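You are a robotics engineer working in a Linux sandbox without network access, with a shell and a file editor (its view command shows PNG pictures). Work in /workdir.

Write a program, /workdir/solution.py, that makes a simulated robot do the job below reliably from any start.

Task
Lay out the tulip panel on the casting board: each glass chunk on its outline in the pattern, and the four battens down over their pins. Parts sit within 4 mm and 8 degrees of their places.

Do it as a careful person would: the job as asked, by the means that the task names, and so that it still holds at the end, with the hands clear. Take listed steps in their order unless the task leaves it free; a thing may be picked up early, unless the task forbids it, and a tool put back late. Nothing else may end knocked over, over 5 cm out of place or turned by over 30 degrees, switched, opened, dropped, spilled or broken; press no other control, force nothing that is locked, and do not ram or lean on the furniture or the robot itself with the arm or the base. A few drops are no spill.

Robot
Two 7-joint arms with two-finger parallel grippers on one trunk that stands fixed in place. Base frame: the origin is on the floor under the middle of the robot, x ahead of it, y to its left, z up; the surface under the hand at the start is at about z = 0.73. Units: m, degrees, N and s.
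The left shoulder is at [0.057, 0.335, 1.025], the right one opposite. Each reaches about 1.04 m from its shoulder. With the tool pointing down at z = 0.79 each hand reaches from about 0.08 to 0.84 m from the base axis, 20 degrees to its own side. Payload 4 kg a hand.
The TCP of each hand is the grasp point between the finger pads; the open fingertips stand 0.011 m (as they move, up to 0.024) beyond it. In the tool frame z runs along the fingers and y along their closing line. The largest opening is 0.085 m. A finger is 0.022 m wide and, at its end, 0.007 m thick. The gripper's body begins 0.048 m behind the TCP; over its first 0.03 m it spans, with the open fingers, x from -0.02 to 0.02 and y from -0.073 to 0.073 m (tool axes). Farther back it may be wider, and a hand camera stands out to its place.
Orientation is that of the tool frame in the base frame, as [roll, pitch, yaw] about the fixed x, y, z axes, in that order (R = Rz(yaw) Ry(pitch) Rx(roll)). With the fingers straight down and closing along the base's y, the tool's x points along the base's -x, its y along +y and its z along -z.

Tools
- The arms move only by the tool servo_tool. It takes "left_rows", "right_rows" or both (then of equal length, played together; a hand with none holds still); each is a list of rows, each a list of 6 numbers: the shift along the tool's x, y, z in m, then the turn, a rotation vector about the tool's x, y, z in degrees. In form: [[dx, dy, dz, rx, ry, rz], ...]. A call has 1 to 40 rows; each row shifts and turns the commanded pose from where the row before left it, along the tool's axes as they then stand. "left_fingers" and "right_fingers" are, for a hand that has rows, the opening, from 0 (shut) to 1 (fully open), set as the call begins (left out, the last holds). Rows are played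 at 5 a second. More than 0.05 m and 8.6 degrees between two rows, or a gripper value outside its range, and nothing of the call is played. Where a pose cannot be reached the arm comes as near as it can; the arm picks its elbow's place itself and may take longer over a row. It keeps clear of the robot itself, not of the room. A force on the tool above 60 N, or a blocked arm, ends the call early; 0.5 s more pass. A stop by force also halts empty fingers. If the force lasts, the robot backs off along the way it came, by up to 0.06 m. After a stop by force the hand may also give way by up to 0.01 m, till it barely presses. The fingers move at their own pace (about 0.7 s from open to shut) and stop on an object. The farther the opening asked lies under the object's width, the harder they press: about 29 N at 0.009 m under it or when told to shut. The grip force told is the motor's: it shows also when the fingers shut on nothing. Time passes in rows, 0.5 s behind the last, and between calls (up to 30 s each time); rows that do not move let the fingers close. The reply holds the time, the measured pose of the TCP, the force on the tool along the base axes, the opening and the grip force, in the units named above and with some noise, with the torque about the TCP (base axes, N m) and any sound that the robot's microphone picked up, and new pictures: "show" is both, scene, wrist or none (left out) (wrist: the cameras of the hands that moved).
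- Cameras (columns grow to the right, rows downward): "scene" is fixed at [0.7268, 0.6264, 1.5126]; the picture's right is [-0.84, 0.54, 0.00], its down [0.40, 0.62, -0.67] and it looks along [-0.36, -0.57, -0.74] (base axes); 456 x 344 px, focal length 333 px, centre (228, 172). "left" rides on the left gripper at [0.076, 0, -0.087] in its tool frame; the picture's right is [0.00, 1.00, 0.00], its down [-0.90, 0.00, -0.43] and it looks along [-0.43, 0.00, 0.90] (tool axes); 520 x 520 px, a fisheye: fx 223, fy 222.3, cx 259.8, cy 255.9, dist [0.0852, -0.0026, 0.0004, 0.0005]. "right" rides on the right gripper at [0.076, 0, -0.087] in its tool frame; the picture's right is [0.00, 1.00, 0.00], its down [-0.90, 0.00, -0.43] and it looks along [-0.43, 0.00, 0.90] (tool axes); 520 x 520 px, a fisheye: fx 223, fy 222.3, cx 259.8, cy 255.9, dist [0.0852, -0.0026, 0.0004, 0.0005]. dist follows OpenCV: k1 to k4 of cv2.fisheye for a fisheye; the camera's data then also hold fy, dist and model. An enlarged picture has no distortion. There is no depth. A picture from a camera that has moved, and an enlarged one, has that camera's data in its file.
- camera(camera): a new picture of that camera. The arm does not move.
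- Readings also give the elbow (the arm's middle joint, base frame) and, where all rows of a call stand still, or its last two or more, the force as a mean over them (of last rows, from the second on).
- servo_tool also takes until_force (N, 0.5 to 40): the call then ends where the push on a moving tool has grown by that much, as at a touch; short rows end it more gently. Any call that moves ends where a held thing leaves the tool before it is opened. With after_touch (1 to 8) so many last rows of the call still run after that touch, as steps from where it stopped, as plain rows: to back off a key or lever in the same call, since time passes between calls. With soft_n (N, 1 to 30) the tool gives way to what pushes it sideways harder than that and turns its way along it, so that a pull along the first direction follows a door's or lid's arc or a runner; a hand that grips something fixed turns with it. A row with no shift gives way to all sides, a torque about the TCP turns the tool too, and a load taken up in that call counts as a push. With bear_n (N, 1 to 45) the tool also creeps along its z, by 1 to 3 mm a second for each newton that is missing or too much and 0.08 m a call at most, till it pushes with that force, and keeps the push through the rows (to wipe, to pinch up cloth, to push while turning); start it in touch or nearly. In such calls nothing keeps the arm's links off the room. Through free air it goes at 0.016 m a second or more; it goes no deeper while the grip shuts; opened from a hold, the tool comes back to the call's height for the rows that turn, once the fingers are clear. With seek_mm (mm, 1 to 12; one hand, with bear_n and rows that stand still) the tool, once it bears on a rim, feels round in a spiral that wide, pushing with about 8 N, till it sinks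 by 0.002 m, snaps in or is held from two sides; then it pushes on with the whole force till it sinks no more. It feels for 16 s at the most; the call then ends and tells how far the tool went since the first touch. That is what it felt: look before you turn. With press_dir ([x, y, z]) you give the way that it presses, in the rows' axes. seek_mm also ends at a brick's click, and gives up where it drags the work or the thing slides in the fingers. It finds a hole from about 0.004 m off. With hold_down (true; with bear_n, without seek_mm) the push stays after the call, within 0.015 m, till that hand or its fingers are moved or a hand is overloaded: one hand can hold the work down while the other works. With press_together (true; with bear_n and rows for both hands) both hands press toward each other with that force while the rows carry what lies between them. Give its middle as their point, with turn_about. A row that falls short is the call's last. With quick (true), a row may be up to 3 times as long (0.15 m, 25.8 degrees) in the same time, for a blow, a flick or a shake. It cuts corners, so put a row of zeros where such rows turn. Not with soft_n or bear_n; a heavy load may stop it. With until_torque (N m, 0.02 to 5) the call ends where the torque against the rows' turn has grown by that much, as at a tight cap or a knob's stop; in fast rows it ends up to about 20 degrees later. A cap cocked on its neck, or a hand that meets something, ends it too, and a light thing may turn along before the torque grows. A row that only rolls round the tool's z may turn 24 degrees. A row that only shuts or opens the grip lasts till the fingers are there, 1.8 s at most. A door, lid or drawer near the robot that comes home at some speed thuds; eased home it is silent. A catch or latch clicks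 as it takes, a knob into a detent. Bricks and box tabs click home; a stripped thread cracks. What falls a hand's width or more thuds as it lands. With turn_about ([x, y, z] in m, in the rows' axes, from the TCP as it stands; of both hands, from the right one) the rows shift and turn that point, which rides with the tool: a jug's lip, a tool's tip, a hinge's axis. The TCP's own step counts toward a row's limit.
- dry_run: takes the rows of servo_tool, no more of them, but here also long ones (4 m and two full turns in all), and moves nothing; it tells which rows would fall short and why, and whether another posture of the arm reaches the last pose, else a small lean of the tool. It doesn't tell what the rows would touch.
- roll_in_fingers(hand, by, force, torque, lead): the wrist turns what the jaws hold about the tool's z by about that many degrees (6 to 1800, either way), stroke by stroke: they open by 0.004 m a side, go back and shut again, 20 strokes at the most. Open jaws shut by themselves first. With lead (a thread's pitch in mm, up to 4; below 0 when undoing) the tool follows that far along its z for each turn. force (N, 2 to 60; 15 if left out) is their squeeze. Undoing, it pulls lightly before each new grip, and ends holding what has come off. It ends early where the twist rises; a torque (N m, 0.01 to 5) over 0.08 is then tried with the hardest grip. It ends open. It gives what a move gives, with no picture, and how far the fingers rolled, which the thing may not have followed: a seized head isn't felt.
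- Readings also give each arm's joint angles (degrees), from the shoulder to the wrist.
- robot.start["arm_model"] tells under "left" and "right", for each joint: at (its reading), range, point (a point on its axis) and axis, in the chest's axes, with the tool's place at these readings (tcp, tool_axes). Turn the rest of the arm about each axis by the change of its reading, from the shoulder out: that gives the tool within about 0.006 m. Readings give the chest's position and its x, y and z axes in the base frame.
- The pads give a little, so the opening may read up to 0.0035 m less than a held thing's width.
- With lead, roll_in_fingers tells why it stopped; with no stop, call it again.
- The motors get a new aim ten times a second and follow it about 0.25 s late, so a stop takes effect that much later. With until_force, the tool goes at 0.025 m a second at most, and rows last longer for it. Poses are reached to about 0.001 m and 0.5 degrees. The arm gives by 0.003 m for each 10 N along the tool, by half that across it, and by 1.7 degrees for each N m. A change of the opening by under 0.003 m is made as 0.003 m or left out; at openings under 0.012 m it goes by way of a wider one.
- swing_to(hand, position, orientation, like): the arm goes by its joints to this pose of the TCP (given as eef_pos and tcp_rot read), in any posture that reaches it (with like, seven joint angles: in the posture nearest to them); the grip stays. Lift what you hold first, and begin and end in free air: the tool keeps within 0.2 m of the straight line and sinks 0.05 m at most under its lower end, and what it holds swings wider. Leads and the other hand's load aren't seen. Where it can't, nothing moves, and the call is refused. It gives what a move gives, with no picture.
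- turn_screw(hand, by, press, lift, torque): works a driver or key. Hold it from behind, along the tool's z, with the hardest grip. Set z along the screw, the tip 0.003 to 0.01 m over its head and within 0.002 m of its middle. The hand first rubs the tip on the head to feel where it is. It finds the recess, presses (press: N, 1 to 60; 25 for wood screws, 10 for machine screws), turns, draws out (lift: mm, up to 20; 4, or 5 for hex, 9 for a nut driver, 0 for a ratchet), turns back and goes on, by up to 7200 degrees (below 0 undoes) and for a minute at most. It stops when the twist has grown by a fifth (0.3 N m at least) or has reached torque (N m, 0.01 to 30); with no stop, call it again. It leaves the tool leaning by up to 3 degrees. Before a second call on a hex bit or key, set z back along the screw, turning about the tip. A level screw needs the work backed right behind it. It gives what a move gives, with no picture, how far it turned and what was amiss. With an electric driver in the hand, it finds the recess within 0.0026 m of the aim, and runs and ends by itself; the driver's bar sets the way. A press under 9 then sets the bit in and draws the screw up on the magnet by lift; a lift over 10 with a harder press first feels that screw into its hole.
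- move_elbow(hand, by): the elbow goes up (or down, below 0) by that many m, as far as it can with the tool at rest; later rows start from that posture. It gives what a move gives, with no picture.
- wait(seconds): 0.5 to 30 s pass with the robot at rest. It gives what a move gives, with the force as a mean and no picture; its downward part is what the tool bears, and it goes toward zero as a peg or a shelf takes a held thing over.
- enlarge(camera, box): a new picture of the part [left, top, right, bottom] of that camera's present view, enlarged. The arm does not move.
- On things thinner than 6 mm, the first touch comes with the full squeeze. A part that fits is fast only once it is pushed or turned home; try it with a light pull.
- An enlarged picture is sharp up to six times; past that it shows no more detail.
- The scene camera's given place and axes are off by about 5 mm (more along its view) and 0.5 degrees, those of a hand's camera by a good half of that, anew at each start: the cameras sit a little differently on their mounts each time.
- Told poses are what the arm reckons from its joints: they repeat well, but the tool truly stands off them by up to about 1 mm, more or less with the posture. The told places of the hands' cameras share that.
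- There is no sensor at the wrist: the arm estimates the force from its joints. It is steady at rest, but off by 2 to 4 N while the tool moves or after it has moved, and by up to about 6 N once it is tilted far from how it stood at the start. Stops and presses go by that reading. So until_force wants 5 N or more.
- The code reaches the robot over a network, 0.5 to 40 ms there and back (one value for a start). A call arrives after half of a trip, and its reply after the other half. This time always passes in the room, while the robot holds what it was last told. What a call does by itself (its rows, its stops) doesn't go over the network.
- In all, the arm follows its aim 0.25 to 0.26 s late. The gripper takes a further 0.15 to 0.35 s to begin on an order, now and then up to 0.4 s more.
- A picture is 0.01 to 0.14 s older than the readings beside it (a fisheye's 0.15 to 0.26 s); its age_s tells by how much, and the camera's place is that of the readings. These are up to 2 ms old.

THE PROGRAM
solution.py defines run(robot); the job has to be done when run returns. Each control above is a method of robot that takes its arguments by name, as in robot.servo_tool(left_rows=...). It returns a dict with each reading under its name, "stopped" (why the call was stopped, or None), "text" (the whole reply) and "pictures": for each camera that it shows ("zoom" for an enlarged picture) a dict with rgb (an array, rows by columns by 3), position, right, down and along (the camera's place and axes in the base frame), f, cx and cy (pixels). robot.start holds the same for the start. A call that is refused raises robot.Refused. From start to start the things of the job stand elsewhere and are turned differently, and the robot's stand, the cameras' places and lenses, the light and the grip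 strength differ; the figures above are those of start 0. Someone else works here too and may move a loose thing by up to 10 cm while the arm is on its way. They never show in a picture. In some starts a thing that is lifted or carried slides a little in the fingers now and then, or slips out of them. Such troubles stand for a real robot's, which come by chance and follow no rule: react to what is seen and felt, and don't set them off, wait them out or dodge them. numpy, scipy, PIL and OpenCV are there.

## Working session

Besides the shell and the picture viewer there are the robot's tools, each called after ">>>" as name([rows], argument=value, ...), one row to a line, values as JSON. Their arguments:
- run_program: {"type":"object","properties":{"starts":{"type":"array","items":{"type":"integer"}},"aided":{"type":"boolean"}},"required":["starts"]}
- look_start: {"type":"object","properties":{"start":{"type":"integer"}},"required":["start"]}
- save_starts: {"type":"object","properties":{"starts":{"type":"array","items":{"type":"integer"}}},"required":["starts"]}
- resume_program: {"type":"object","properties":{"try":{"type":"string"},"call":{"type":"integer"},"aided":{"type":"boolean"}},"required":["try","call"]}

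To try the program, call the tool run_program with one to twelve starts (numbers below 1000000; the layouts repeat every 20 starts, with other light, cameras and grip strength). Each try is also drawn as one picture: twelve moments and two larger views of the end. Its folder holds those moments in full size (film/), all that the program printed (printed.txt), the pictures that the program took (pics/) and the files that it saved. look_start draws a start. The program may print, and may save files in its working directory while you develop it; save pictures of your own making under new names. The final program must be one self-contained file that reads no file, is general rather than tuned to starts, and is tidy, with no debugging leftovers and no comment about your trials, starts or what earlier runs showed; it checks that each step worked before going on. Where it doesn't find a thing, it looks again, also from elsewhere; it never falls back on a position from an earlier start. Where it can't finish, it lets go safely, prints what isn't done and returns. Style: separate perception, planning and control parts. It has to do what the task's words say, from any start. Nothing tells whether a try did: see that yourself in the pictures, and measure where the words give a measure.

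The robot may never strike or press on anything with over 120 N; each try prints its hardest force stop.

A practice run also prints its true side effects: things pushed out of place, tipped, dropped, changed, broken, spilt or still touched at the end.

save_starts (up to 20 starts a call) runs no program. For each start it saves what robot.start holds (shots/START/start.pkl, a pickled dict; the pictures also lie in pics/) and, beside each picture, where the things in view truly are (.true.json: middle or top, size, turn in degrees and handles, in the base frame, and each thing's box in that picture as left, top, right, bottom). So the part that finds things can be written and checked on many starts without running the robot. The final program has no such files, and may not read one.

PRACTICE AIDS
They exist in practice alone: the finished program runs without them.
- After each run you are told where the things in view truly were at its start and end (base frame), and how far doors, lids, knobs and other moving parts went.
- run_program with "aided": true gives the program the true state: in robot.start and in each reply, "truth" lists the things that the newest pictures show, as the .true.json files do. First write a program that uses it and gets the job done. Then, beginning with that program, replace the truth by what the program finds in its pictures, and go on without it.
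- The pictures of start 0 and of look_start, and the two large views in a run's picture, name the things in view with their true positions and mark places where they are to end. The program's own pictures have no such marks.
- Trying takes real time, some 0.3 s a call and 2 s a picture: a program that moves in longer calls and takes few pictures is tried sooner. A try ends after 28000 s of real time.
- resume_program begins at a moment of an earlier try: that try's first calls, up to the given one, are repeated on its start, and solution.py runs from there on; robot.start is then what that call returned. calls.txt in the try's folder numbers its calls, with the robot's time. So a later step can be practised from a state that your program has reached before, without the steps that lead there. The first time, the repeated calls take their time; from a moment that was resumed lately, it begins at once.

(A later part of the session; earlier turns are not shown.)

```bash
cd /workdir && cat src/c_track.py src/d_motion.py
```

```text
# ---- What is known of the table -------------------------------------------------------

@dataclass(eq=False)
class Part:
    """One of the panel's parts, where it was last known to lie, and whether it still does."""
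    kind: Kind
    lies: np.ndarray = None
    is_there: bool = False
    tries: int = 0
    slides: int = 0
    passed_over: int = 0
    false_leads: list = field(default_factory=list)  # Poses that a close look has refuted.

    @property
    def centre(self):
        return self.lies[:3, 3]


class Bench:
    """The board's pose and the parts' poses, kept up to date from pictures."""

    def __init__(self):
        self.board = pose()
        # Long parts are looked for first, since a piece of one may pass for a shorter part.
        self.parts = [Part(kind) for kind in BATTENS[::-1] + CHUNKS for _ in kind.places]
        self.level_spots = []  # Poses on the floor, off the board, where a part has lain flat.

    def present(self, but=None):
        return [part for part in self.parts if part.is_there and part is not but]

    def others(self, part):
        return [(other.kind.solid, other.lies) for other in self.present(part)]

    def obstacles(self, *but):
        """The other parts; one that was lost from sight may still be where it last lay."""
        return [(part.kind.solid, part.lies) for part in self.parts
                if part not in but and part.lies is not None]

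    def neighbours(self, part, lies):
        """The others that would be within a finger's room of the part at this pose."""
        return [other for other in self.present(part)
                if gap([(part.kind.solid, lies)], [(other.kind.solid, other.lies)]) < 18 * MM]

    def homes(self, part):
        """The poses in which the part may end; not those that its twin has taken."""
        kind = part.kind
        twins = [other.lies for other in self.present(part) if other.kind is kind]
        return np.concatenate([home @ kind.symmetries for home in self.board @ kind.places
                               if not any(kind.is_near(t, home, 6 * MM, 9 * DEG) for t in twins)])

    def is_place_of(self, kind, lies, distance, angle):
        return any(kind.is_near(lies, home, distance, angle) for home in self.board @ kind.places)

    def is_home(self, part, distance, angle):
        return part.is_there and self.is_place_of(part.kind, part.lies, distance, angle)

    def sight_board(self, guess, views, reaches, freedom=LEVEL, unsure=None):
        """The board's pose near a guess, or None. The parts on it help, but for the unsure one."""
        riders = [(part.kind, inverse(self.board) @ part.lies) for part in self.present(unsure)
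                  if is_over(self.board, part.centre)]
        covers = [(unsure.kind.solid, unsure.lies)] if unsure and unsure.is_there else []
        for view in views:
            view.board = guess
        return track_board(guess, views, riders, covers, reaches, freedom)

    def move_board(self, board):
        """Take a new pose of the board; what lies on it has moved with it."""
        for part in self.parts:
            if part.lies is not None and is_over(self.board, part.centre):
                part.lies = board @ inverse(self.board) @ part.lies
        self.board = board

    def shows_board_unmoved(self, view):
        board = self.sight_board(self.board, [view], NEAR_TRACK)
        return board is not None and np.linalg.norm(
            carry(board, PIN_FEET) - carry(self.board, PIN_FEET), axis=1).max() < 4.5 * MM

    def shows_unmoved(self, part, view):
        covers = self.others(part)
        lies = fit_part(part.kind, part.lies, [view], covers, FINE, LEVEL)
        return (part.kind.is_near(lies, part.lies, 3 * MM, 6 * DEG)
                and agreement(part.kind, lies, [view], covers) > THERE)

    def locate(self, part, views, centre, reach, ruled_out=(), least=THERE):
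        """Take the part's likeliest pose within reach of the centre; gives its score."""
        covers = self.others(part) + [(part.kind.solid, lies) for lies in ruled_out]
        found = [find_part(part.kind, views, centre[:2] - reach, centre[:2] + reach, covers)]
        if part.lies is not None and np.linalg.norm(part.centre - centre) < reach:
            found.append(settle(part.kind, part.lies, views, covers))
        score, lies = max(found, key=lambda item: item[0])
        self._take(part, score, lies, least)
        return score

    def find_leads(self, views, centre, reach):
        """Look for the missing parts. A faint sign will do, since a close look is to follow."""
        for part in self.parts:
            if not part.is_there:
                self.locate(part, views, centre, reach, part.false_leads, FAINTLY_THERE)

    def revise(self, views, centre, reach, but=None):
        """Measure the parts near the centre anew, and look round for those that have moved."""
        near = [part for part in self.present(but) if np.linalg.norm(part.centre - centre) < reach
                and in_sight(part.kind, part.lies, views) > 1.5]
        for part in near:
            self._take(part, *settle(part.kind, part.lies, views, self.others(part)))
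        for part in near:
            if not part.is_there:
                self.locate(part, views, part.centre, 0.1 + part.kind.radius)

    def _take(self, part, score, lies, least=THERE):
        is_in_place = lies is not None and self.is_place_of(part.kind, lies, 4 * MM, 8 * DEG)
        part.is_there = score > (FAINTLY_THERE if is_in_place else least)
        if part.is_there:
            part.lies = lies
        if score > PLAINLY_THERE:
            spot = pose(part.centre - UP * part.kind.height / 2, UP * yaw_of(lies))
            is_new = all(np.linalg.norm((spot - old)[:3, 3]) > 15 * MM for old in self.level_spots)
            if is_new and part.kind.tilt(lies) < DEG and not is_over(self.board, part.centre):
                self.level_spots.append(spot)


# ======================================================================================
# Planning
# ======================================================================================

# ---- Ways for the arms ----------------------------------------------------------------

POINTING_DOWN = pose(rotvec=(0, np.pi, 0))
EASY_POSTURE = np.array([0, 25, 0, 90, 0, 65, 0]) * DEG
JOINT_MARGINS = np.array([5, 5, 5, 5, 5, 5, 6]) * DEG
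LEAST_ELBOW_BEND, MOST_ELBOW_SWING = 22 * DEG, 85 * DEG


def heading_of(tools):
    """How far the tools are turned about the vertical from pointing down, whatever their lean."""
    turn = tools @ POINTING_DOWN.T
    return np.arctan2(turn[..., 1, 0] - turn[..., 0, 1], turn[..., 0, 0] + turn[..., 1, 1])


def heading_and_lean(tool):
    """Split a tool's orientation into a turn about the vertical and a lean that turns with it."""
    heading = heading_of(tool)
    return heading, rotvec_of(pose(rotvec=-UP * heading) @ tool @ POINTING_DOWN.T)


def route(start, goal, step=35 * MM, long_way=False):
    """The tool's poses, row by row, on a straight way. A load level at both ends stays so."""
    (heading, lean), (goal_heading, goal_lean) = heading_and_lean(start), heading_and_lean(goal)
    twist = wrapped(goal_heading - heading)
    if long_way:
        twist -= np.copysign(2 * np.pi, twist)
    shift = goal[:3, 3] - start[:3, 3]
    turn = abs(twist) + np.linalg.norm(goal_lean - lean)
    count = int(max(np.linalg.norm(shift) / step, turn / (8 * DEG))) + 1
    share = np.arange(1, count + 1)[:, None] / count
    return (pose(start[:3, 3] + share * shift, UP * (heading + share * twist))
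            @ pose(rotvec=lean + share * (goal_lean - lean)) @ POINTING_DOWN)


def route_by(start, *legs):
    """The tool's poses along straight legs, each given as (goal, length of a row)."""
    starts = [start, *(goal for goal, _ in legs)]
    return np.concatenate([route(begin, *leg) for begin, leg in zip(starts, legs)])


def viewpoint(chain, target, heading, distance):
    """A tool pose in the arm's reach from which its camera looks straight at the target; or None.

    The tool is upright and has the given heading, as nearly as the arm allows.
    """
    sideways = unit(np.cross(UP, target - chain.shoulder))
    for lean, twist in product((0, 14, -14, 28, -28), (0, 25, -25)):
        tool = pose(rotvec=sideways * lean * DEG) @ pose(rotvec=UP * (heading + twist * DEG))
        tool = tool @ POINTING_DOWN
        tool = shifted(tool, target - carry(tool @ CAMERA_ON_TOOL, UP[None] * distance)[0])
        if chain.posture_for(tool) is not None:
            return tool
    return None


class Chain:
    """An arm's joints, for foreseeing what the robot's controller will do with them."""

    def __init__(self, model, chest):
        self.modelled_at = np.radians(model["at"])
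        self.points = carry(chest, np.array(model["point"]))
        self.axes = unit(np.array(model["axis"])) @ chest[:3, :3].T
        self.tool = chest @ frame(model["tcp"], *model["tool_axes"][:2])
        self.least, self.most = np.radians(model["range"]).T + [JOINT_MARGINS, -JOINT_MARGINS]
        self.least[3] = LEAST_ELBOW_BEND
        self.shoulder, elbow, wrist = self.points[1:6:2]
        self.hand_length = np.linalg.norm(self.tool[:3, 3] - wrist)
        self.arm_length = np.linalg.norm(elbow - self.shoulder) + np.linalg.norm(wrist - elbow)
        self.easy_tool = self.forward(EASY_POSTURE)[0]

    def forward(self, joints):
        """The tool's pose and its Jacobian."""
        turns = pose(rotvec=self.axes * (joints - self.modelled_at)[:, None])
        turns[:, :3, 3] = self.points - np.einsum("nij,nj->ni", turns[:, :3, :3], self.points)
        links = np.array(list(accumulate(turns, np.matmul)))
        tool = links[-1] @ self.tool
        axes = np.einsum("nij,nj->ni", links[:, :3, :3], self.axes)
        points = np.einsum("nij,nj->ni", links[:, :3, :3], self.points) + links[:, :3, 3]
        return tool, np.hstack([np.cross(axes, tool[:3, 3] - points), axes]).T

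    def follow(self, joints, path):
        """The posture after the path, by least joint motion; None where a joint would run out."""
        least, most = np.minimum(self.least, joints - DEG), np.maximum(self.most, joints + DEG)
        for goal in [*path, path[-1], path[-1]]:
            tool, jacobian = self.forward(joints)
            error = np.r_[goal[:3, 3] - tool[:3, 3], rotvec_of(goal @ inverse(tool))]
            joints = joints + np.linalg.pinv(jacobian) @ error
            if (joints < least).any() or (joints > most).any():
                return None
        return joints if np.linalg.norm(error) < 2 * MM else None

    def way_to(self, joints, start, goal):
        """The path of least strain, turning either way round, and the posture after it."""
        best = (np.inf, None, None)
        for long_way in (False, True):
            path = route(start, goal, long_way=long_way)
            ends = self.follow(joints, path) if len(path) * 2 * DEG < best[0] else None
            if ends is not None and abs(ends[2]) < MOST_ELBOW_SWING:
                strain = len(path) * 2 * DEG + abs(ends[2]) + 0.2 * abs(ends[6])
                best = min(best, (strain, path, ends), key=lambda way: way[0])
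        return best[1:]

    def is_detour(self, joints, start, goal):
        """Whether the way is longer from this posture than from an easy one."""
        easy = self.posture_for(start)
        best = None if easy is None else self.way_to(easy, start, goal)[0]
        path, _ = self.way_to(joints, start, goal)
        return best is not None and (path is None or len(path) > len(best))

    def twist_and_roll(self, tools):
        """The tools' headings, counted on from the easy one, and about how far the wrist rolls."""
        outward = tools[..., :3, 3] - self.shoulder
        bearing = np.arctan2(outward[..., 1], outward[..., 0])
        roll = wrapped(heading_of(tools) - heading_of(self.easy_tool) - bearing)
        return bearing + roll, roll

    def may_reach(self, tools):
        """A quick test of the wrist's distance alone."""
        wrists = tools[..., :3, 3] - self.hand_length * tools[..., :3, 2]
        distance = np.linalg.norm(wrists - self.shoulder, axis=-1)
        return (distance > 0.3 * self.arm_length) & (distance < 0.98 * self.arm_length)

    def posture_for(self, *goals):
        """An easy posture at the last of the tool poses, by way of the others; or None."""
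        joints = EASY_POSTURE if self.may_reach(np.array(goals)).all() else None
        for start, goal in zip([self.easy_tool, *goals], goals):
            if joints is not None:
                joints = self.way_to(joints, start, goal)[1]
        return joints
```

```bash
cd /workdir && cat src/e_plan.py
```

```text
# ---- Ways to hold a part --------------------------------------------------------------

WIDEST_HOLD = 50 * MM
GRIP_DEPTHS, FULL_DEPTH = np.array([6, 8, 10, 13, 16, 20]) * MM, 13 * MM
GRIP_OFFSETS = np.r_[-84:-40:13, -36:37:4, 45:90:13] * MM
LEAST_PATCH, FULL_PATCH = 80 * MM ** 2, 280 * MM ** 2


def facing_cells(solid, faces, tool):
    """Where two faces lie opposite each other: square millimetres of the tool's middle plane."""
    cells = level_grid((-139.5 * MM,) * 2, (0.14, 0.14), MM, 0).reshape(-1, 3)[:, [0, 2, 1]]
    for normal, offset in zip(solid.normals[faces], solid.offsets[faces]):
        points = carry(tool, cells)
        on_face = points + np.outer(offset - points @ normal, normal)
        cells = cells[solid.distance(on_face[:, None]) < 1e-6]
    return cells


def holds_from(kind, faces, square):
    """Holds on two opposite faces, with the tool pitched from `square`: (pose, width, cost)s."""
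    width, across = kind.solid.offsets[faces] @ [(1, 0.5), (1, -0.5)]
    cells = facing_cells(kind.solid, faces, square)
    for pitch in pose(rotvec=np.arange(0, 360, 15)[:, None] * (0, DEG, 0)):
        x, _, z = carry(inverse(pitch), cells).T
        for along, depth in product(GRIP_OFFSETS, GRIP_DEPTHS):
            in_line = np.abs(x - along) < PAD_WIDTH / 2
            tip = z[in_line].min(initial=1) - MM / 2 + depth
            patch = cells[in_line & (z < tip)]
            area = len(patch) * MM ** 2
            if area > LEAST_PATCH:
                lever = np.linalg.norm(patch.mean(0)) / min(0.5 * kind.radius, 22 * MM)
                cost = (lever ** 2 + 3 * max(0, 1 - area / FULL_PATCH) ** 2
                        + 7 * max(0, 1 - depth / FULL_DEPTH) ** 2)
                yield square @ pitch @ pose((along, across, tip - tip_reach(width))), width, cost


@cache
def holds_of(kind):
    """All sound holds on a part: the tool's poses in its frame, the widths and the costs."""
    normals, found = kind.solid.normals, []
    pairs = [list(faces) for faces in permutations(range(len(normals)), 2)
             if normals[faces[0]] @ normals[faces[1]] < -0.999
             and kind.solid.offsets[list(faces)].sum() < WIDEST_HOLD]
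    for faces in pairs:
        closing = normals[faces[0]] - normals[faces[1]]
        square_on = kind.lengthwise if 0 in faces else UP
        found += holds_from(kind, faces, frame((0, 0, 0), np.cross(closing, square_on), closing))
    holds, widths, costs = map(np.array, zip(*found))
    roomy = gap([(PALM, holds)], [(kind.solid, pose())]) > 5 * MM
    return holds[roomy], widths[roomy], costs[roomy]


# ---- Moves ----------------------------------------------------------------------------

LEAST_SPARE, MOST_SPARE = 1.25 * MM, 7 * MM
OVERLAP = 2 * MM  # By as much as this, parts that only touch may seem to overlap.
MOST_LEAN = 52 * DEG
HOVER = 72 * MM
STAND_OFF = 140 * MM
LONGEST_DRAG = (30 * MM, 30 * DEG)
CLEARING_SLIDES = np.array([30, 15, 60, 100]) * MM
MEETING_PLACE = np.array([0.45, 0, TABLE_Z + 0.11])


@dataclass
class Grip:
    """A hand's hold on a part, and how far its fingers open round it."""
    hand: str
    hold: np.ndarray
    width: float
    opening: float


@dataclass
class Move:
    """How a part is taken and put down; `meeting` is its pose if it changes hands on the way."""
    take: Grip
    put: Grip
    goal: np.ndarray
    meeting: np.ndarray = None


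@dataclass
class Slide:
    """How a part is slid along: pushed from behind, or dragged by its top. Poses are the tool's."""
    hand: str
    opening: float
    start: np.ndarray
    end: np.ndarray
    is_push: bool


def backed(tools, distance):
    return tools @ pose((0, 0, -distance))


def strain(chain, tools):
    """What it costs an arm to lean, to stretch and to roll its wrist to these tool poses."""
    lean = np.arccos(np.clip(-tools[..., 2, 2], -1, 1))
    far = np.linalg.norm(tools[..., :2, 3] - chain.shoulder[:2], axis=-1)
    cost = (lean / (25 * DEG)) ** 2 + far + 0.5 * (chain.twist_and_roll(tools)[1] / np.pi) ** 6
    return np.where((lean < MOST_LEAN) & chain.may_reach(tools), cost, np.inf)


def crowding(room, least, ample):
    return np.where(room > least, np.maximum(0, 1 - room / ample) ** 2, np.inf)


def ranked(costs, most):
    """The indices of the least of the finite costs, the least first."""
    order = np.argsort(costs, axis=None)[:min(np.isfinite(costs).sum(), most)]
    return np.array(np.unravel_index(order, costs.shape))


def cheapest(costs, surcharge, build, batch_size=250, most=20000):
    """What `build` makes of the cheapest option that it accepts; None if it accepts none.

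    Options are indices into `costs`. The `surcharge` is dear to work out, so it is asked for in
    batches and only as long as an option may still win.
    """
    options = ranked(costs, most)
    least, best = np.inf, None
    for first in range(0, options.shape[1], batch_size):
        batch = tuple(options[:, first:first + batch_size])
        if costs[batch][0] >= least:
            break
        totals = costs[batch] + surcharge(*batch)
        for i in np.argsort(totals):
            built = build(*(index[i] for index in batch)) if totals[i] < least else None
            if built is not None:
                least, best = totals[i], built
    return best


class Planner:
    """Plans the moves of one part among the other parts, which are (solid, pose) pairs."""

    def __init__(self, kind, parts, board, chains):
        self.kind, self.board, self.chains = kind, board, chains
        self.parts, self.things = parts, parts + pins(board)
        self.holds, self.widths, self.costs = holds_of(kind)
        self.out_of_reach = set()

    def free(self, goals, margin=-OVERLAP, things=()):
        """Those of the goals at which the part would be clear of the others and of these things."""
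        room = gap([(self.kind.solid, goals)], [*self.parts, *things])
        return goals[np.broadcast_to(room > margin, len(goals))]

    def parking(self, spots, near, rests):
        """Free poses for the part, lying in one of these ways on the spots nearest to a point."""
        spots = sorted(spots, key=lambda spot: np.linalg.norm(spot[:3, 3] - near))
        turns = pose(rotvec=np.arange(0, 360, 30)[:, None] * DEG * UP)
        goals = [spot @ turn @ rest for spot, turn, rest in product(spots, turns, rests)]
        return self.free(np.reshape(goals, (-1, 4, 4)), 12 * MM, [(BOARD, self.board)])[:48]

    def floors(self, lies=None):
        """What may be under the fingers. A tilted part lies across an edge, which it bridges."""
        under = pose(UP * (TABLE_Z + TRAY_HEIGHT))
        if lies is not None:
            normals = self.kind.solid.normals @ lies[:3, :3].T
            face = normals[:, 2].argmin()
            if normals[face, 2] > -np.cos(4 * DEG):
                side = np.cross(normals[face], UP)
                under = frame(lies[:3, 3] + normals[face] * self.kind.solid.offsets[face],
                              side, np.cross(side, normals[face]))
        return [(SLAB, pose(UP * TABLE_Z)), (SLAB, under), (BOARD, self.board)]

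    def fit_in(self, tools, widths, floors, least):
        """What the lack of room round and under the hand costs, and the room round it."""
        spots = tools[..., :3, 3].reshape(-1, 3)
        near = [(solid, lies) for solid, lies in self.things
                if solid.distance(carry(inverse(lies), spots)) < 0.1]
        room = gap(gripper(tools, widths), near)
        spare = np.clip(room / 2, LEAST_SPARE, MOST_SPARE)
        above = gap(gripper(tools, widths) + gripper(tools, widths + 2 * spare, ()), floors)
        return (8 * crowding(room, least, 6 * MM) + 1.5 * crowding(above, 2 * MM, 5.5 * MM)), room

    def taking(self, lies, index):
        """The cost of taking the part by these holds, and how far the fingers open for that."""
        widths = self.widths[index]
        cost, room = self.fit_in(lies @ self.holds[index], widths, self.floors(lies), MM)
        return (cost + 3 * crowding(room, MM, 14 * MM),
                widths + 2 * np.clip(room / 2, LEAST_SPARE, MOST_SPARE))

    def putting(self, tools, widths):
        """The cost of letting the part go at these tool poses, and how far the fingers open."""
        cost, room = self.fit_in(tools, widths, self.floors(), 0)
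        return cost, widths + 2 * np.clip(room / 2 - 2 * MM, LEAST_SPARE, 4 * MM)

    def grip_to_take(self, hand, lies, index):
        return Grip(hand, self.holds[index], self.widths[index], float(self.taking(lies, index)[1]))

    def grip_to_put(self, hand, goal, index):
        hold, width = self.holds[index], self.widths[index]
        return Grip(hand, hold, width, float(self.putting(goal @ hold, width)[1]))

    def nearest_hands(self, lies):
        return sorted(HANDS, key=lambda h: np.linalg.norm(self.chains[h].shoulder - lies[:3, 3]))

    def reaches(self, hand, *stops):
        """Whether the arm gets to each of the (tool pose, distance) stops from that far back."""
        for tool, distance in stops:
            key = (hand, distance, *(tool[:3] * (10, 10, 10, 20)).round().ravel())
            way = backed(tool, distance), tool, shifted(tool, UP * HOVER)
            if key in self.out_of_reach or self.chains[hand].posture_for(*way) is None:
                self.out_of_reach.add(key)
                return False
        return True

    def move(self, lies, goals):
        """The best move of the part from where it lies to one of the goals; or None."""
        move = self.one_handed(lies, goals)
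        if move is None and self.kind.tilt(lies) > 30 * DEG:
            return self.two_handed(lies, goals)
        return move

    def has_room(self, lies):
        """Whether the part, with a hand round it, fits in at this pose."""
        return self.one_handed(lies, self.free(lies[None])) is not None

    def one_handed(self, lies, goals):
        """The best move that one hand can make alone; or None."""
        starts, ends = lies @ self.holds, goals[:, None] @ self.holds

        def carrying(chain):
            twist = chain.twist_and_roll(ends)[0] - chain.twist_and_roll(starts)[0]
            return strain(chain, starts) + strain(chain, ends) + 3 * self.kind.radius * abs(twist)

        def surcharge(_, goal, index):
            return self.putting(ends[goal, index], self.widths[index])[0]

        def build(side, goal, index):
            hand, goal, hold = HANDS[side], goals[goal], self.holds[index]
            if self.reaches(hand, (lies @ hold, HOVER), (goal @ hold, 0)):
                return Move(self.grip_to_take(hand, lies, index),
                            self.grip_to_put(hand, goal, index), goal)
            return None

        costs = self.costs + [carrying(self.chains[hand]) for hand in HANDS]
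        usable = np.isfinite(costs).any((0, 1))
        if usable.any():
            costs[..., usable] += self.taking(lies, usable)[0]
        return cheapest(costs, surcharge, build)

    def putting_down(self, grip, goals):
        """The best move of a part that is already held to one of the goals; or None."""
        tools = goals @ grip.hold

        def surcharge(goal):
            return self.putting(tools[goal], np.full(len(goal), grip.width))[0]

        def build(goal):
            if self.reaches(grip.hand, (tools[goal], 0)):
                opening = float(self.putting(tools[goal], grip.width)[1])
                return Move(grip, replace(grip, opening=opening), goals[goal])
            return None

        return cheapest(strain(self.chains[grip.hand], tools), surcharge, build)

    def long_axis(self, lies):
        """The level direction in which the part, lying so, is longest."""
        return np.linalg.svd((self.kind.solid.corners @ lies[:3, :3].T) * (1, 1, 0))[2][0]

    def sliding(self, lies, goal, aim, way_in, closing, opening):
        """A slide to the goal by fingers that move in towards `aim` till they touch; or None."""
        solid, things = self.kind.solid, [*self.things, (BOARD, self.board)]
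        nearing = pose(aim - np.arange(320, 0, -1)[:, None] * way_in * MM / 2)
        run_up = 5 * MM * way_in * (1, 1, 0)
        for hand, y_axis in product(self.nearest_hands(lies), (closing, -closing)):
            tools = nearing @ frame((0, 0, 0), np.cross(UP, y_axis), y_axis)
            touch = tools[np.argmax(gap(gripper(tools, opening), [(solid, lies)]) < 0)]
            hold = inverse(lies) @ touch
            start, end = shifted(touch, -run_up), goal @ hold
            swept = ([(solid, route(touch, end, 2 * MM) @ inverse(hold))],
                     gripper(route(start, end, 2 * MM), opening))
            if (all(gap(pieces, things).min() > -OVERLAP for pieces in swept)
                    and self.reaches(hand, (start, HOVER), (end, 0))):
                return Slide(hand, opening, start, end, is_push=run_up.any())
        return None

    def dragging(self, lies, goal):
        """A slide in which the fingertips bear on top of the part; or None."""
        opening = 0.6 * self.kind.radius
        return self.sliding(lies, goal, lies[:3, 3], -UP, self.long_axis(lies), opening)

    def pushing(self, lies, goal):
        """A slide in which the fingers, side by side, push the part from behind; or None."""
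        way, corners = unit((goal - lies)[:3, 3]), carry(lies, self.kind.solid.corners)
        across = np.cross(UP, way)
        opening = np.clip(np.ptp(corners @ across) - 25 * MM, 0, 60 * MM)
        height = max(corners[:, 2].min(), LEVELS[1]) + 5 * MM + tip_reach(opening)
        return self.sliding(lies, goal, np.r_[lies[:2, 3], height], way, across, opening)

    def dragging_home(self, lies, homes):
        """A drag to a home, if the part lies flat close by it; or None."""
        for home in homes:
            shift, turn = (home - lies)[:3, 3], angle_between(lies, home)
            if (self.kind.tilt(lies) < DEG and abs(shift[2]) < MM
                    and np.less((np.linalg.norm(shift), turn), LONGEST_DRAG).all()):
                return self.dragging(lies, home)
        return None

    def slides_clear(self, lies):
        """Short pushes, then drags, along and across the part after which it can be held.

        None of them brings it nearer to the table's edge, on the robot's side, than the board is.
        """
        along = self.long_axis(lies)
        nearest = min(lies[0, 3] - 10 * MM, self.board[0, 3] - 90 * MM)
        ways = [np.cross(UP, along), np.cross(along, UP), along, -along]
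        for means in self.pushing, self.dragging:
            found = set()
            for distance, (i, way) in product(CLEARING_SLIDES, enumerate(ways)):
                goal = shifted(lies, distance * way)
                slide = i not in found and goal[0, 3] > nearest and means(lies, goal)
                if slide and self.has_room(goal):
                    found.add(i)
                    yield slide

    def two_handed(self, lies, goals):
        """The best move in which the part is turned over by changing hands in the air; or None."""
        for giver, taker in permutations(self.nearest_hands(lies)):
            taking = self.costs + strain(self.chains[giver], lies @ self.holds)
            putting = self.costs + strain(self.chains[taker], goals[:, None] @ self.holds)
            (first,), (goal, second) = ranked(taking, 1500), ranked(putting, 1500)
            if len(first) and len(second):
                costs = np.add.outer(
                    taking[first] + self.taking(lies, first)[0], putting[goal, second]
                    + self.putting(goals[goal] @ self.holds[second], self.widths[second])[0])
                move = self._hand_over(lies, (giver, first), (taker, second), goals[goal], costs)
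                if move is not None:
                    return move
        return None

    def _hand_over(self, lies, giving, taking, goals, costs):
        """The cheapest pair of the two hands' holds in which they keep clear of each other."""
        (giver, first), (taker, second) = giving, taking
        a, b = self.holds[first, None], self.holds[None, second]
        lengthwise = np.cross(a[..., :3, 1], b[..., :3, 1])
        apart, wrists_apart = (((backed(a, back)[..., :3, 3] - backed(b, back)[..., :3, 3])
                                * lengthwise).sum(-1) for back in (0, 0.1))
        promising = (np.abs(apart) > PAD_WIDTH + 4 * MM) & (wrists_apart * np.sign(apart) > 40 * MM)

        def hand(index):
            return gripper(self.holds[index], self.widths[index] + 2 * MOST_SPARE)

        def surcharge(i, j):
            return 3 * crowding(gap(hand(first[i]), hand(second[j])), 3 * MM, 8 * MM)

        def build(i, j):
            take, put = self.holds[first[i]], self.holds[second[j]]
            if (self.reaches(giver, (lies @ take, HOVER))
                    and self.reaches(taker, (goals[j] @ put, 0))):
                for meeting in meetings(lies, take, put, giver):
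                    if (self.reaches(giver, (meeting @ take, STAND_OFF))
                            and self.reaches(taker, (meeting @ put, STAND_OFF))):
                        return Move(self.grip_to_take(giver, lies, first[i]),
                                    self.grip_to_put(taker, goals[j], second[j]), goals[j], meeting)
            return None

        return cheapest(np.where(promising, costs, np.inf), surcharge, build)


def meetings(lies, take, put, giver):
    """Poses of a part in the air at which the two hands lean alike, each from its own side."""
    held = frame((0, 0, 0), take[:3, 2] - put[:3, 2], take[:3, 2] + put[:3, 2])
    inward = -1 if giver == "left" else 1
    for share, angle in product((0.4, 0.7, 1), np.array([0, 30, -30, 60, -60]) * DEG):
        place = MEETING_PLACE + (1 - share) * (lies[:3, 3] - MEETING_PLACE) * (1, 1, 0)
        yield frame(place, (np.sin(angle), inward * np.cos(angle), 0), -UP) @ inverse(held)
```

```bash
cd /workdir && cat src/f_control.py
```

```text
# ======================================================================================
# Control
# ======================================================================================

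SAFE_Z = TABLE_Z + 60 * MM
SWING_Z = TABLE_Z + 0.22
TOUCH_FORCE, SEATING_FORCE, DRAGGING_FORCE = 8, 14, 7


class Trouble(Exception):
    """A step did not go as planned. The job answers by looking again and planning anew."""


class Hand:
    """One arm with its gripper and its camera."""

    def __init__(self, robot, name):
        self.robot, self.name = robot, name
        start = robot.start
        chest = frame(start["chest position"], *start["chest axes"][:2])
        self.chain = Chain(start["arm_model"][name], chest)
        self.camera = Camera()
        self.side = 1 if name == "left" else -1
        self.part = self.grip = None  # What the hand holds, and how.
        self._read(start)

    def _read(self, reply):
        turn = Rotation.from_euler("xyz", reply[f"{self.name}_tcp_rot"], degrees=True)
        self.tool = pose(reply[f"{self.name}_eef_pos"], turn.as_rotvec())
        self.joints = np.radians(reply[f"{self.name}_joint angles"])
        self.width = reply[f"{self.name}_grip_width"]
        if self.part is not None and self.width < self.grip.width - 5 * MM:
            part, self.part = self.part, None
            part.lies = laid_flat(part.kind, self.held_pose, LEVELS[1:2])
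            raise Trouble(f"the {part.kind.name} slipped out of the fingers")

    @property
    def heading(self):
        return heading_of(self.tool)

    @property
    def held_pose(self):
        return self.tool @ inverse(self.grip.hold)

    def load(self, tools):
        """What the hand holds, as a list of (solid, pose), with the tool at these poses."""
        return [(self.part.kind.solid, tools @ inverse(self.grip.hold))] if self.part else []

    def lifted(self, tools):
        """The tool poses, raised till the hand and its load clear all that lies on the table.

        A long load is carried higher, since it may droop in the fingers.
        """
        droop = 0.25 * max(0, self.part.kind.radius - 50 * MM) if self.part else 0
        pieces = gripper(tools, self.width) + gripper(tools, 0.0, ()) + self.load(tools)
        return shifted(tools, np.maximum(0, SAFE_Z + droop - lowest(pieces))[..., None] * UP)

    def is_at(self, goal, within=3 * MM):
        return (np.linalg.norm(goal[:3, 3] - self.tool[:3, 3]) < within
                and angle_between(goal, self.tool) < 2 * DEG)

    # ---- Through free air

    def play(self, path, opening=None, **options):
        """Send the tool along the poses; gives the reason if the robot stopped early."""
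        steps = inverse(np.array([self.tool, *path[:-1]])) @ path
        rows = np.hstack([steps[:, :3, 3], rotvec_of(steps) / DEG]).round(6).tolist()
        if opening is not None:
            options[f"{self.name}_fingers"] = float(np.clip(opening / FULL_OPENING, 0, 1))
        for first in range(0, len(rows), 40):
            options[f"{self.name}_rows"] = rows[first:first + 40]
            try:
                reply = self.robot.servo_tool(**options)
            except self.robot.Refused as refusal:
                raise Trouble(f"a move of the {self.name} arm was refused: {refusal}") from None
            self._read(reply)
            if reply["stopped"]:
                return reply["stopped"]
        return None

    def open_to(self, opening):
        self.play([self.tool], opening)

    def rise(self):
        top = self.lifted(self.tool)
        if not self.is_at(top):
            self.play(route(self.tool, top, 15 * MM))

    def back_off(self, distance):
        self.play(route(self.tool, backed(self.tool, distance), 15 * MM))

    def travel(self, goal, opening=None, onward=None):
        """Rise clear of the work and go to the goal, or to the lowest safe place above it.

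        If a load is to be carried `onward`, the arm arrives in a posture that suits that way.
        """
        self.rise()
        goal = self.lifted(goal)
        for is_last_try in False, False, True:
            path, posture = self.chain.way_to(self.joints, self.tool, goal)
            if (path is None or is_last_try
                    or onward is not None and self.chain.is_detour(posture, goal, onward)):
                self._swing_towards(goal)
                path = route(self.tool, goal)
            stopped = self.play([*self.lifted(path), goal], opening)
            if self.is_at(goal):
                return
            if stopped and "force" in stopped:
                break
        raise Trouble(f"the {self.name} hand did not get there: {stopped}")

    def _swing_towards(self, goal):
        """Rise, and take an easy posture above the goal, or as near to that as there is one."""
        height = SWING_Z + (0 if self.part is None else self.part.kind.radius / 2)
        start = shifted(self.tool, UP * max(0, height - self.tool[2, 3]))
        above = shifted(goal, UP * max(0, height - goal[2, 3]))
        for share in 0, 0.3, 0.6, 1:
            end = shifted(above, share * (self.chain.easy_tool - above)[:3, 3] * (1, 1, 0))
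            posture = self.chain.posture_for(goal, end)
            if posture is not None:
                self.play(route(self.tool, start))
                turn = Rotation.from_matrix(end[:3, :3]).as_euler("xyz", degrees=True)
                with suppress(self.robot.Refused):
                    self._read(self.robot.swing_to(
                        hand=self.name, position=end[:3, 3].tolist(), orientation=turn.tolist(),
                        like=np.degrees(posture).tolist()))
                    return
        raise Trouble(f"the {self.name} hand can't get there")

    def rest(self):
        """Withdraw to the arm's own side, clear of the work and of the other arm."""
        place = np.array([0.38, 0.52 * self.side, TABLE_Z + 0.3])
        if np.linalg.norm(self.tool[:3, 3] - place) > 30 * MM:
            heading = self.heading if abs(self.heading) > 60 * DEG else np.pi
            self.travel(pose(place, UP * heading) @ POINTING_DOWN)

    # ---- By feel

    def take(self, part, grip, lies):
        """From straight behind it, feel the way to the grip on the part, and shut the fingers."""
        tool = lies @ grip.hold
        distance = np.linalg.norm(tool[:3, 3] - self.tool[:3, 3])
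        path = route_by(self.tool, (backed(tool, 0.7 * distance), 10 * MM),
                        (tool, 4 * MM), (tool, MM))
        self.play(path, until_force=TOUCH_FORCE)
        if self.is_at(tool, 2 * MM):
            self.open_to(0)
            if -4 * MM < self.width - grip.width < 2 * MM:
                missed = (inverse(tool) @ self.tool)[:3, 3] * (1, 0, 1)
                self.part, self.grip = part, replace(grip, hold=grip.hold @ pose(missed))
                part.is_there = False
                return
            self.open_to(grip.opening)
        self.back_off(distance)
        raise Trouble(f"the {self.name} hand did not get hold of the {part.kind.name}")

    def height_above(self, goal):
        return self.held_pose[2, 3] - goal[2, 3]

    def lower(self, goal, aside=np.zeros(3), force=TOUCH_FORCE):
        """Feel down till the load bears. Till just above the pins it keeps `aside` of its goal."""
        tool = goal @ self.grip.hold
        above, below = (shifted(tool, UP * height) for height in (PIN_HEIGHT + 4 * MM, -4 * MM))
        path = route_by(self.tool, (self.lifted(shifted(tool, aside)), 10 * MM),
                        (shifted(above, aside), 5 * MM), (above, 2 * MM), (above, MM),
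                        (below, 1.6 * MM))
        self.play(path, until_force=force)

    def seek(self):
        """Feel round, while bearing down, till the load sinks over its pins."""
        down = (-self.tool[2, :3]).tolist()
        self.play([self.tool], bear_n=SEATING_FORCE, seek_mm=5, press_dir=down)

    def let_go(self, opening):
        self.part = None
        self.open_to(opening)

    def push(self, start, end):
        """Feel down behind a part, and push it along unless it resists."""
        self.play(route_by(self.tool, (start, 4 * MM), (start, MM)), until_force=TOUCH_FORCE)
        if self.is_at(start, 5 * MM):
            self.play(route_by(self.tool, (end, 4 * MM), (end, MM)), until_force=TOUCH_FORCE)

    def drag(self, start, end):
        """Feel down to the top of a part, and slide it along under the fingertips."""
        above, below = (shifted(start, UP * height) for height in (5 * MM, -6 * MM))
        self.play(route_by(self.tool, (above, 5 * MM), (below, MM)), until_force=TOUCH_FORCE)
        sunk = UP * (self.tool - start)[2, 3]
        if abs(sunk[2]) < 4.5 * MM:
            end = shifted(end, sunk)
            self.play(route_by(self.tool, (end, MM), (end, MM)), bear_n=DRAGGING_FORCE)

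    # ---- The camera

    def look(self, half_size=None):
        """A new picture: the middle of the camera's view enlarged, or all of it."""
        if half_size is None:
            picture = self.robot.camera(camera=self.name)["pictures"][self.name]
        else:
            part = [260 - half_size, 256 - half_size, 260 + half_size, 256 + half_size]
            picture = self.robot.enlarge(camera=self.name, box=part)["pictures"]["zoom"]
        # Moves go by the tool's told pose, so the camera's place is reckoned from that as well.
        picture = {**picture, "position": (self.tool @ CAMERA_ON_TOOL)[:3, 3]}
        hand = gripper(self.tool, self.width, [PALM])
        return View(picture, self.camera, hand, self.load(self.tool))
```

```bash
cd /workdir && cat src/g_job.py
```

```text
# ======================================================================================
# The job
# ======================================================================================

VERY_GOOD, GOOD, FAIR, ALLOWED = np.array([(1.9, 3.5), (2.5, 4.5), (3.1, 6), (4, 8)]) * (MM, DEG)
MOST_TRIES, MOST_DRAGS = 8, 4
SURVEY_REACH = 0.24
LONG_SIDES, ENDS = np.array([(90, -90), (0, 180)]) * DEG
TROUBLES = (Trouble, ValueError, cv2.error)  # A computation may fail on an odd picture, too.


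@contextmanager
def reported():
    """Tell of a trouble and carry on."""
    try:
        yield
    except TROUBLES as trouble:
        print(f"Trouble: {trouble}.")


class Job:
    """Lays out the panel: looks, plans one move, makes it, and checks it."""

    def __init__(self, robot):
        self.robot = robot
        self.hands = {name: Hand(robot, name) for name in HANDS}
        self.chains = {name: hand.chain for name, hand in self.hands.items()}
        self.bench = Bench()
        self.bearer = None  # The hand whose camera took the last bearing on the board.

    def use(self, name):
        """The named hand, with the other one out of its way."""
        for other in self.hands.values():
            if other.name != name:
                other.rest()
        return self.hands[name]

    def hand_for(self, point):
        """The hand on the point's side; near the middle, the one that is already at work there."""
        return self.use(min(self.hands.values(), key=lambda hand: (
            -hand.side * point[1] + 0.8 * min(np.linalg.norm(hand.tool[:3, 3] - point), 0.6))).name)

    # ---- Looking

    def look(self, hand, half_size=None):
        view = hand.look(half_size)
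        view.board = self.bench.board
        return view

    def look_at(self, hand, target, headings, distance, half_size):
        """Views of the target from those of the headings that the arm can take."""
        views, headings = [], list(headings)
        while headings:
            heading = min(headings, key=lambda h: abs(wrapped(h - hand.heading)))
            headings.remove(heading)
            tool = viewpoint(hand.chain, target, heading, distance)
            if tool is not None:
                with reported():
                    hand.travel(tool, FULL_OPENING if hand.part is None else None)
                    views.append(self.look(hand, half_size))
        return views

    def board_guesses(self, hand):
        """Where the board may be: where it was, then where its print is made out from high up."""
        yield self.bench.board
        for x, y, heading in (*self.bench.board[:2, 3], 180), (0.45, -0.1, 90), (0.45, 0.1, -90):
            for view in self.look_at(hand, np.array([x, y, TABLE_Z]), [heading * DEG], 0.34, 190):
                yield search_board(view)

    def calibrate(self, hand):
        """Learn how the hand's camera sits and what it takes for white, from views of the board."""
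        bench = self.bench
        for guess in self.board_guesses(hand):
            sightings = []
            for heading in np.array([45, 135, -135, -45]) * DEG * hand.side:
                aside = 40 * MM * np.array([np.cos(2 * heading + 1), np.sin(3 * heading), 0])
                for view in self.look_at(hand, guess[:3, 3] + aside, [heading], 0.24, 165):
                    board = bench.sight_board(guess, [view], WIDE_TRACK, FREE)
                    if board is None:
                        board = bench.sight_board(search_board(view), [view], WIDE_TRACK, FREE)
                    if board is not None:
                        sightings.append((view, board))
            if len(sightings) >= 3 and (fit := fit_mount(*zip(*sightings))):
                hand.camera.mount, bench.board = fit
                hand.camera.white = paper_white([view for view, _ in sightings], bench.board)
                return
        raise Trouble("the casting board was not found")

    def take_bearing(self, hand, views, guess=None, reaches=NEAR_TRACK, unsure=None):
        """Bring the board's pose up to date from these views; whether they showed it."""
        if len(views) < 2:
            return False
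        guess = self.bench.board if guess is None else guess
        board = self.bench.sight_board(guess, views, reaches, unsure=unsure)
        if board is not None:
            self.bench.move_board(board)
            self.bearer = hand
        for view in views:
            view.board = self.bench.board
        return board is not None

    def look_over_board(self, hand, sides=LONG_SIDES):
        """Views of the whole board from these sides, with a new bearing taken from them."""
        for guess in self.board_guesses(hand):
            views = self.look_at(hand, guess[:3, 3], yaw_of(guess) + sides, 0.26, 140)
            for reaches in NEAR_TRACK, WIDE_TRACK:
                if self.take_bearing(hand, views, guess, reaches):
                    return views
        raise Trouble("the casting board was not found")

    def inspect(self):
        """Measure the board anew, and all that lies on it."""
        hand = self.hand_for(self.bench.board[:3, 3])
        views = self.look_over_board(hand, np.r_[LONG_SIDES, ENDS])
        self.bench.revise(views, self.bench.board[:3, 3], 0.16)

    def survey(self, centre):
        """Look over a stretch of the table from three sides, also for the missing parts."""
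        centre = np.r_[centre[:2], LEVELS[1]]
        hand = self.hand_for(centre)
        views = self.look_at(hand, centre, np.array([60, 180, -60]) * DEG, 0.31, 140)
        if is_over(self.bench.board, centre) and not self.take_bearing(hand, views):
            self.inspect()
        if len(views) > 1:
            self.bench.revise(views, centre, 0.7 * SURVEY_REACH)
            self.bench.find_leads(views, centre, SURVEY_REACH)

    def search(self, part):
        """Survey where the part was last seen, then farther and farther off, till it is found."""
        near = self.bench.board[:3, 3] if part.lies is None else part.centre
        spots = level_grid((0.32, -0.48), (0.7, 0.5), 0.24, LEVELS[1]).reshape(-1, 3)
        for centre in [near, *sorted(spots, key=lambda spot: np.linalg.norm(spot - near))]:
            self.survey(centre)
            if part.is_there:
                return
        if not part.false_leads:
            part.tries = MOST_TRIES
        part.false_leads.clear()
        raise Trouble(f"the {part.kind.name} was not found")

    def measure(self, part):
        """Look closely at where the part should be, and at its neighbours; whether it is there.

        Views from both long sides do if it plainly lies flat; else its ends are viewed, too.
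        """
        kind, centre = part.kind, part.centre
        is_on_board = is_over(self.bench.board, centre)
        lengthwise = part.lies[:3, :3] @ kind.lengthwise
        distance = (0.19 if is_on_board else 0.16) + 0.55 * kind.radius
        half_size = 140 if is_on_board or kind.is_batten else 115
        hand, views = self.hand_for(centre), []
        for sides in LONG_SIDES, ENDS:
            headings = np.arctan2(lengthwise[1], lengthwise[0]) + sides
            views += self.look_at(hand, centre, headings, distance, half_size)
            if len(views) > 1:
                if is_on_board and not self.take_bearing(hand, views, unsure=part):
                    self.look_over_board(hand)
                score = self.bench.locate(part, views, centre, 0.06 + kind.radius)
                if part.is_there and np.linalg.norm(part.centre - centre) > 30 * MM:
                    return False
                if score > PLAINLY_THERE and kind.tilt(part.lies) < DEG:
                    break
        if len(views) > 1:
            self.bench.revise(views, centre, 0.09, but=part)
        return len(views) > 1 and part.is_there

    def study(self, part):
        """Measure the part closely, wherever it may have got to."""
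        for _ in range(4):
            leads = [part.lies] if part.is_there else []
            if part.lies is not None and self.measure(part):
                return
            if not part.is_there:
                part.false_leads += leads
                self.search(part)
        raise Trouble(f"the {part.kind.name} could not be measured")

    # ---- Moving parts

    def planner(self, part, without=()):
        bench = self.bench
        return Planner(part.kind, bench.obstacles(part, *without), bench.board, self.chains)

    def pick(self, part, grip, bound_for):
        """Take the part. If a look from above or at the grip leaves a doubt, measure it again."""
        kind, lies = part.kind, part.lies
        hand, hover = self.use(grip.hand), backed(lies @ grip.hold, HOVER)
        onward = hand.lifted(bound_for @ grip.hold)
        hand.travel(hover, grip.opening, onward)
        if self.bench.shows_unmoved(part, self.look(hand, None if kind.is_batten else 130)):
            hand.take(part, grip, lies)
            if is_held_as_meant(kind, self.look(hand)):
                return
            self.set_down(hand, grip.opening)
            hand.back_off(HOVER)
        self.study(part)
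        if not kind.is_near(part.lies, lies, 2 * MM, 3 * DEG):
            raise Trouble(f"the {kind.name} is no longer where it was")
        self.use(grip.hand).travel(hover, grip.opening, onward)
        hand.take(part, grip, lies)

    def hand_over(self, move):
        """Pass the part from one hand to the other, which takes it by two other faces."""
        giver, taker = self.hands[move.take.hand], self.hands[move.put.hand]
        giver.travel(move.meeting @ giver.grip.hold)
        opening = move.put.width + 2 * MOST_SPARE
        taker.travel(backed(giver.held_pose @ move.put.hold, STAND_OFF), opening,
                     taker.lifted(move.goal @ move.put.hold))
        taker.take(giver.part, replace(move.put, opening=opening), giver.held_pose)
        giver.let_go(move.take.width + 2 * MOST_SPARE)
        giver.back_off(STAND_OFF)
        giver.rest()

    def fetch(self, part, move):
        """Get the part into the hand that is to put it down."""
        if move.meeting is None:
            self.pick(part, move.take, move.goal)
        else:
            self.pick(part, move.take, move.meeting)
            self.hand_over(move)

    def set_down(self, hand, opening):
        """Let go; the part is then taken to lie where the hand had it."""
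        hand.part.lies, hand.part.is_there = hand.held_pose, True
        hand.let_go(opening)

    def hover_over_board(self, hand, place):
        """Bring the load over a place on the board, and see that neither of them has shifted."""
        hand.travel(self.bench.board @ place @ hand.grip.hold)
        view, kind = self.look(hand), hand.part.kind
        if kind.is_batten:
            hand.grip = replace(hand.grip, hold=pose(-slide_in_hand(kind, view)) @ hand.grip.hold)
        if not self.bench.shows_board_unmoved(view):
            self.look_over_board(hand)
            if hand.part is None:
                raise Trouble(f"the {kind.name} was lost on the way")
            hand.travel(self.bench.board @ place @ hand.grip.hold)

    def put_home(self, hand, place, opening):
        """Lower the load onto its place on the board; a batten has to go down over its pins."""
        kind = hand.part.kind
        self.hover_over_board(hand, place)
        goal = self.bench.board @ place
        if kind.is_batten:
            outward = unit((goal - self.bench.board)[:3, 3] * (1, 1, 0))
            hand.lower(goal, 2.5 * MM * outward, SEATING_FORCE)
            if hand.height_above(goal) > PIN_HEIGHT / 3:
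                hand.seek()
        else:
            hand.lower(goal)
        if hand.height_above(goal) > PIN_HEIGHT / 2:
            raise Trouble(f"the {kind.name} would not go down in its place")
        self.set_down(hand, opening)

    def put_aside(self, hand, move):
        hand.travel(move.goal @ hand.grip.hold)
        hand.lower(move.goal)
        self.set_down(hand, move.put.opening)

    def empty_hands(self):
        """Put down whatever a hand still holds: at a free spot, or else where it came from."""
        for name, hand in self.hands.items():
            if hand.part is not None:
                self.use(name).rise()
                planner, upright = self.planner(hand.part), hand.part.kind.rests[:1]
                goals = planner.parking(self.bench.level_spots, hand.tool[:3, 3], upright)
                self.put_aside(hand, planner.putting_down(hand.grip, goals)
                               or Move(hand.grip, hand.grip, hand.part.lies))

    def carry_home(self, part, move):
        place, hand = inverse(self.bench.board) @ move.goal, self.hands[move.put.hand]
        if part.kind.is_batten and self.bearer is not hand:
            self.look_over_board(self.use(hand.name))
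        self.fetch(part, move)
        self.put_home(hand, place, move.put.opening)

    def slide(self, part, slide):
        hand = self.use(slide.hand)
        part.slides += 1
        hand.travel(slide.start, slide.opening)
        (hand.push if slide.is_push else hand.drag)(slide.start, slide.end)
        hand.rise()

    def park(self, part):
        """Move the part to a free spot, if there is a way: upright, or else onto a side."""
        self.study(part)
        planner, kind = self.planner(part), part.kind
        is_tipped = kind.tilt(part.lies) > 30 * DEG
        on_sides = [rest for rest in kind.rests if is_tipped and abs(rest[2, 2]) < 0.5]
        for rests in kind.rests[:1], on_sides:
            goals = planner.parking(self.bench.level_spots, MEETING_PLACE, rests)
            if move := planner.move(part.lies, goals):
                self.fetch(part, move)
                self.put_aside(self.hands[move.put.hand], move)
                return True
        return False

    def in_the_way(self, part, lies):
        """The fewest neighbours without which there is room to hold the part at this pose."""
        near = self.bench.neighbours(part, lies)
        groups = (group for count in range(3) for group in combinations(near, count))
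        return next((group for group in groups if self.planner(part, group).has_room(lies)), ())

    def slide_clear(self, part):
        """Slide the part to where it can be held, if there is a way: another way each time."""
        slides = list(islice(self.planner(part).slides_clear(part.lies), part.slides + 1))
        if slides:
            self.slide(part, slides[part.slides % len(slides)])
        return bool(slides)

    def make_way(self, part):
        """Park what hinders the part, once that has had its own turn; or else shift the part."""
        hindrances = (self.in_the_way(part, part.lies)
                      + self.in_the_way(part, self.bench.homes(part)[0]))
        if hindrances and not part.passed_over or not (
                any(map(self.park, hindrances or [part])) or self.slide_clear(part)):
            part.passed_over += 1
            raise Trouble(f"no way was found to move the {part.kind.name}")

    def lay(self, part):
        """Bring the part home, making way for it if need be, and look at the outcome."""
        self.study(part)
        for _ in range(3):
            if self.bench.is_home(part, *VERY_GOOD):
                return
            planner = self.planner(part)
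            homes = planner.free(self.bench.homes(part))
            if part.slides < MOST_DRAGS and (move := planner.dragging_home(part.lies, homes)):
                self.slide(part, move)
            elif move := planner.move(part.lies, homes):
                self.carry_home(part, move)
            else:
                self.make_way(part)
            self.study(part)
            if move:
                return

    # ---- The whole

    def prepare(self):
        self.bench.board = search_board(View(self.robot.start["pictures"]["scene"], Camera()))
        for name in HANDS[::-1]:
            self.calibrate(self.use(name))
            self.survey(self.bench.board[:3, 3] + (0, 0.3 * self.hands[name].side, 0))

    def is_done(self, part):
        """Whether the part lies well enough. Less will do if it has proved hard to place."""
        return self.bench.is_home(part, *(GOOD if part.tries < 4 else FAIR))

    def next_part(self, kinds):
        """First what is missing, then what lies astray on the board, then the kinds in order."""
        def rank(part):
            if not part.is_there:
                return (0,)
            if is_over(self.bench.board, part.centre):
                return 1, part.passed_over, -part.centre[2]
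            return 2, part.kind.is_batten, part.passed_over, kinds.index(part.kind)

        due = [part for part in self.bench.parts if part.tries < MOST_TRIES
               and (not part.is_there or part.kind in kinds and not self.is_done(part))]
        return min(due, default=None, key=rank)

    def attend_to(self, part):
        """Lay the part, or find it if it is missing. After a trouble, look round that spot."""
        part.tries += 1
        try:
            self.empty_hands()
            (self.lay if part.is_there else self.study)(part)
        except TROUBLES as trouble:
            print(f"Trouble: {trouble}.")
            spot = min((hand.tool[:3, 3] for hand in self.hands.values()), key=lambda at: at[2])
            with reported():
                self.empty_hands()
                self.survey(spot)

    def lay_all(self, kinds):
        """Work till an inspection of the board finds nothing more to do."""
        while self.next_part(kinds) is not None:
            while (part := self.next_part(kinds)) is not None:
                self.attend_to(part)
            with reported():
                self.empty_hands()
                self.inspect()

    def withdraw(self):
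        with reported():
            self.empty_hands()
        for hand in self.hands.values():
            with reported():
                hand.rest()


def run(robot):
    job = Job(robot)
    with reported():
        job.prepare()
        job.lay_all(CHUNKS)
        job.lay_all(CHUNKS + BATTENS)
    job.withdraw()
    left = [part.kind.name for part in job.bench.parts if not job.bench.is_home(part, *ALLOWED)]
    print(f"Not done: {', '.join(left)}." if left else "The panel is laid out.")
```

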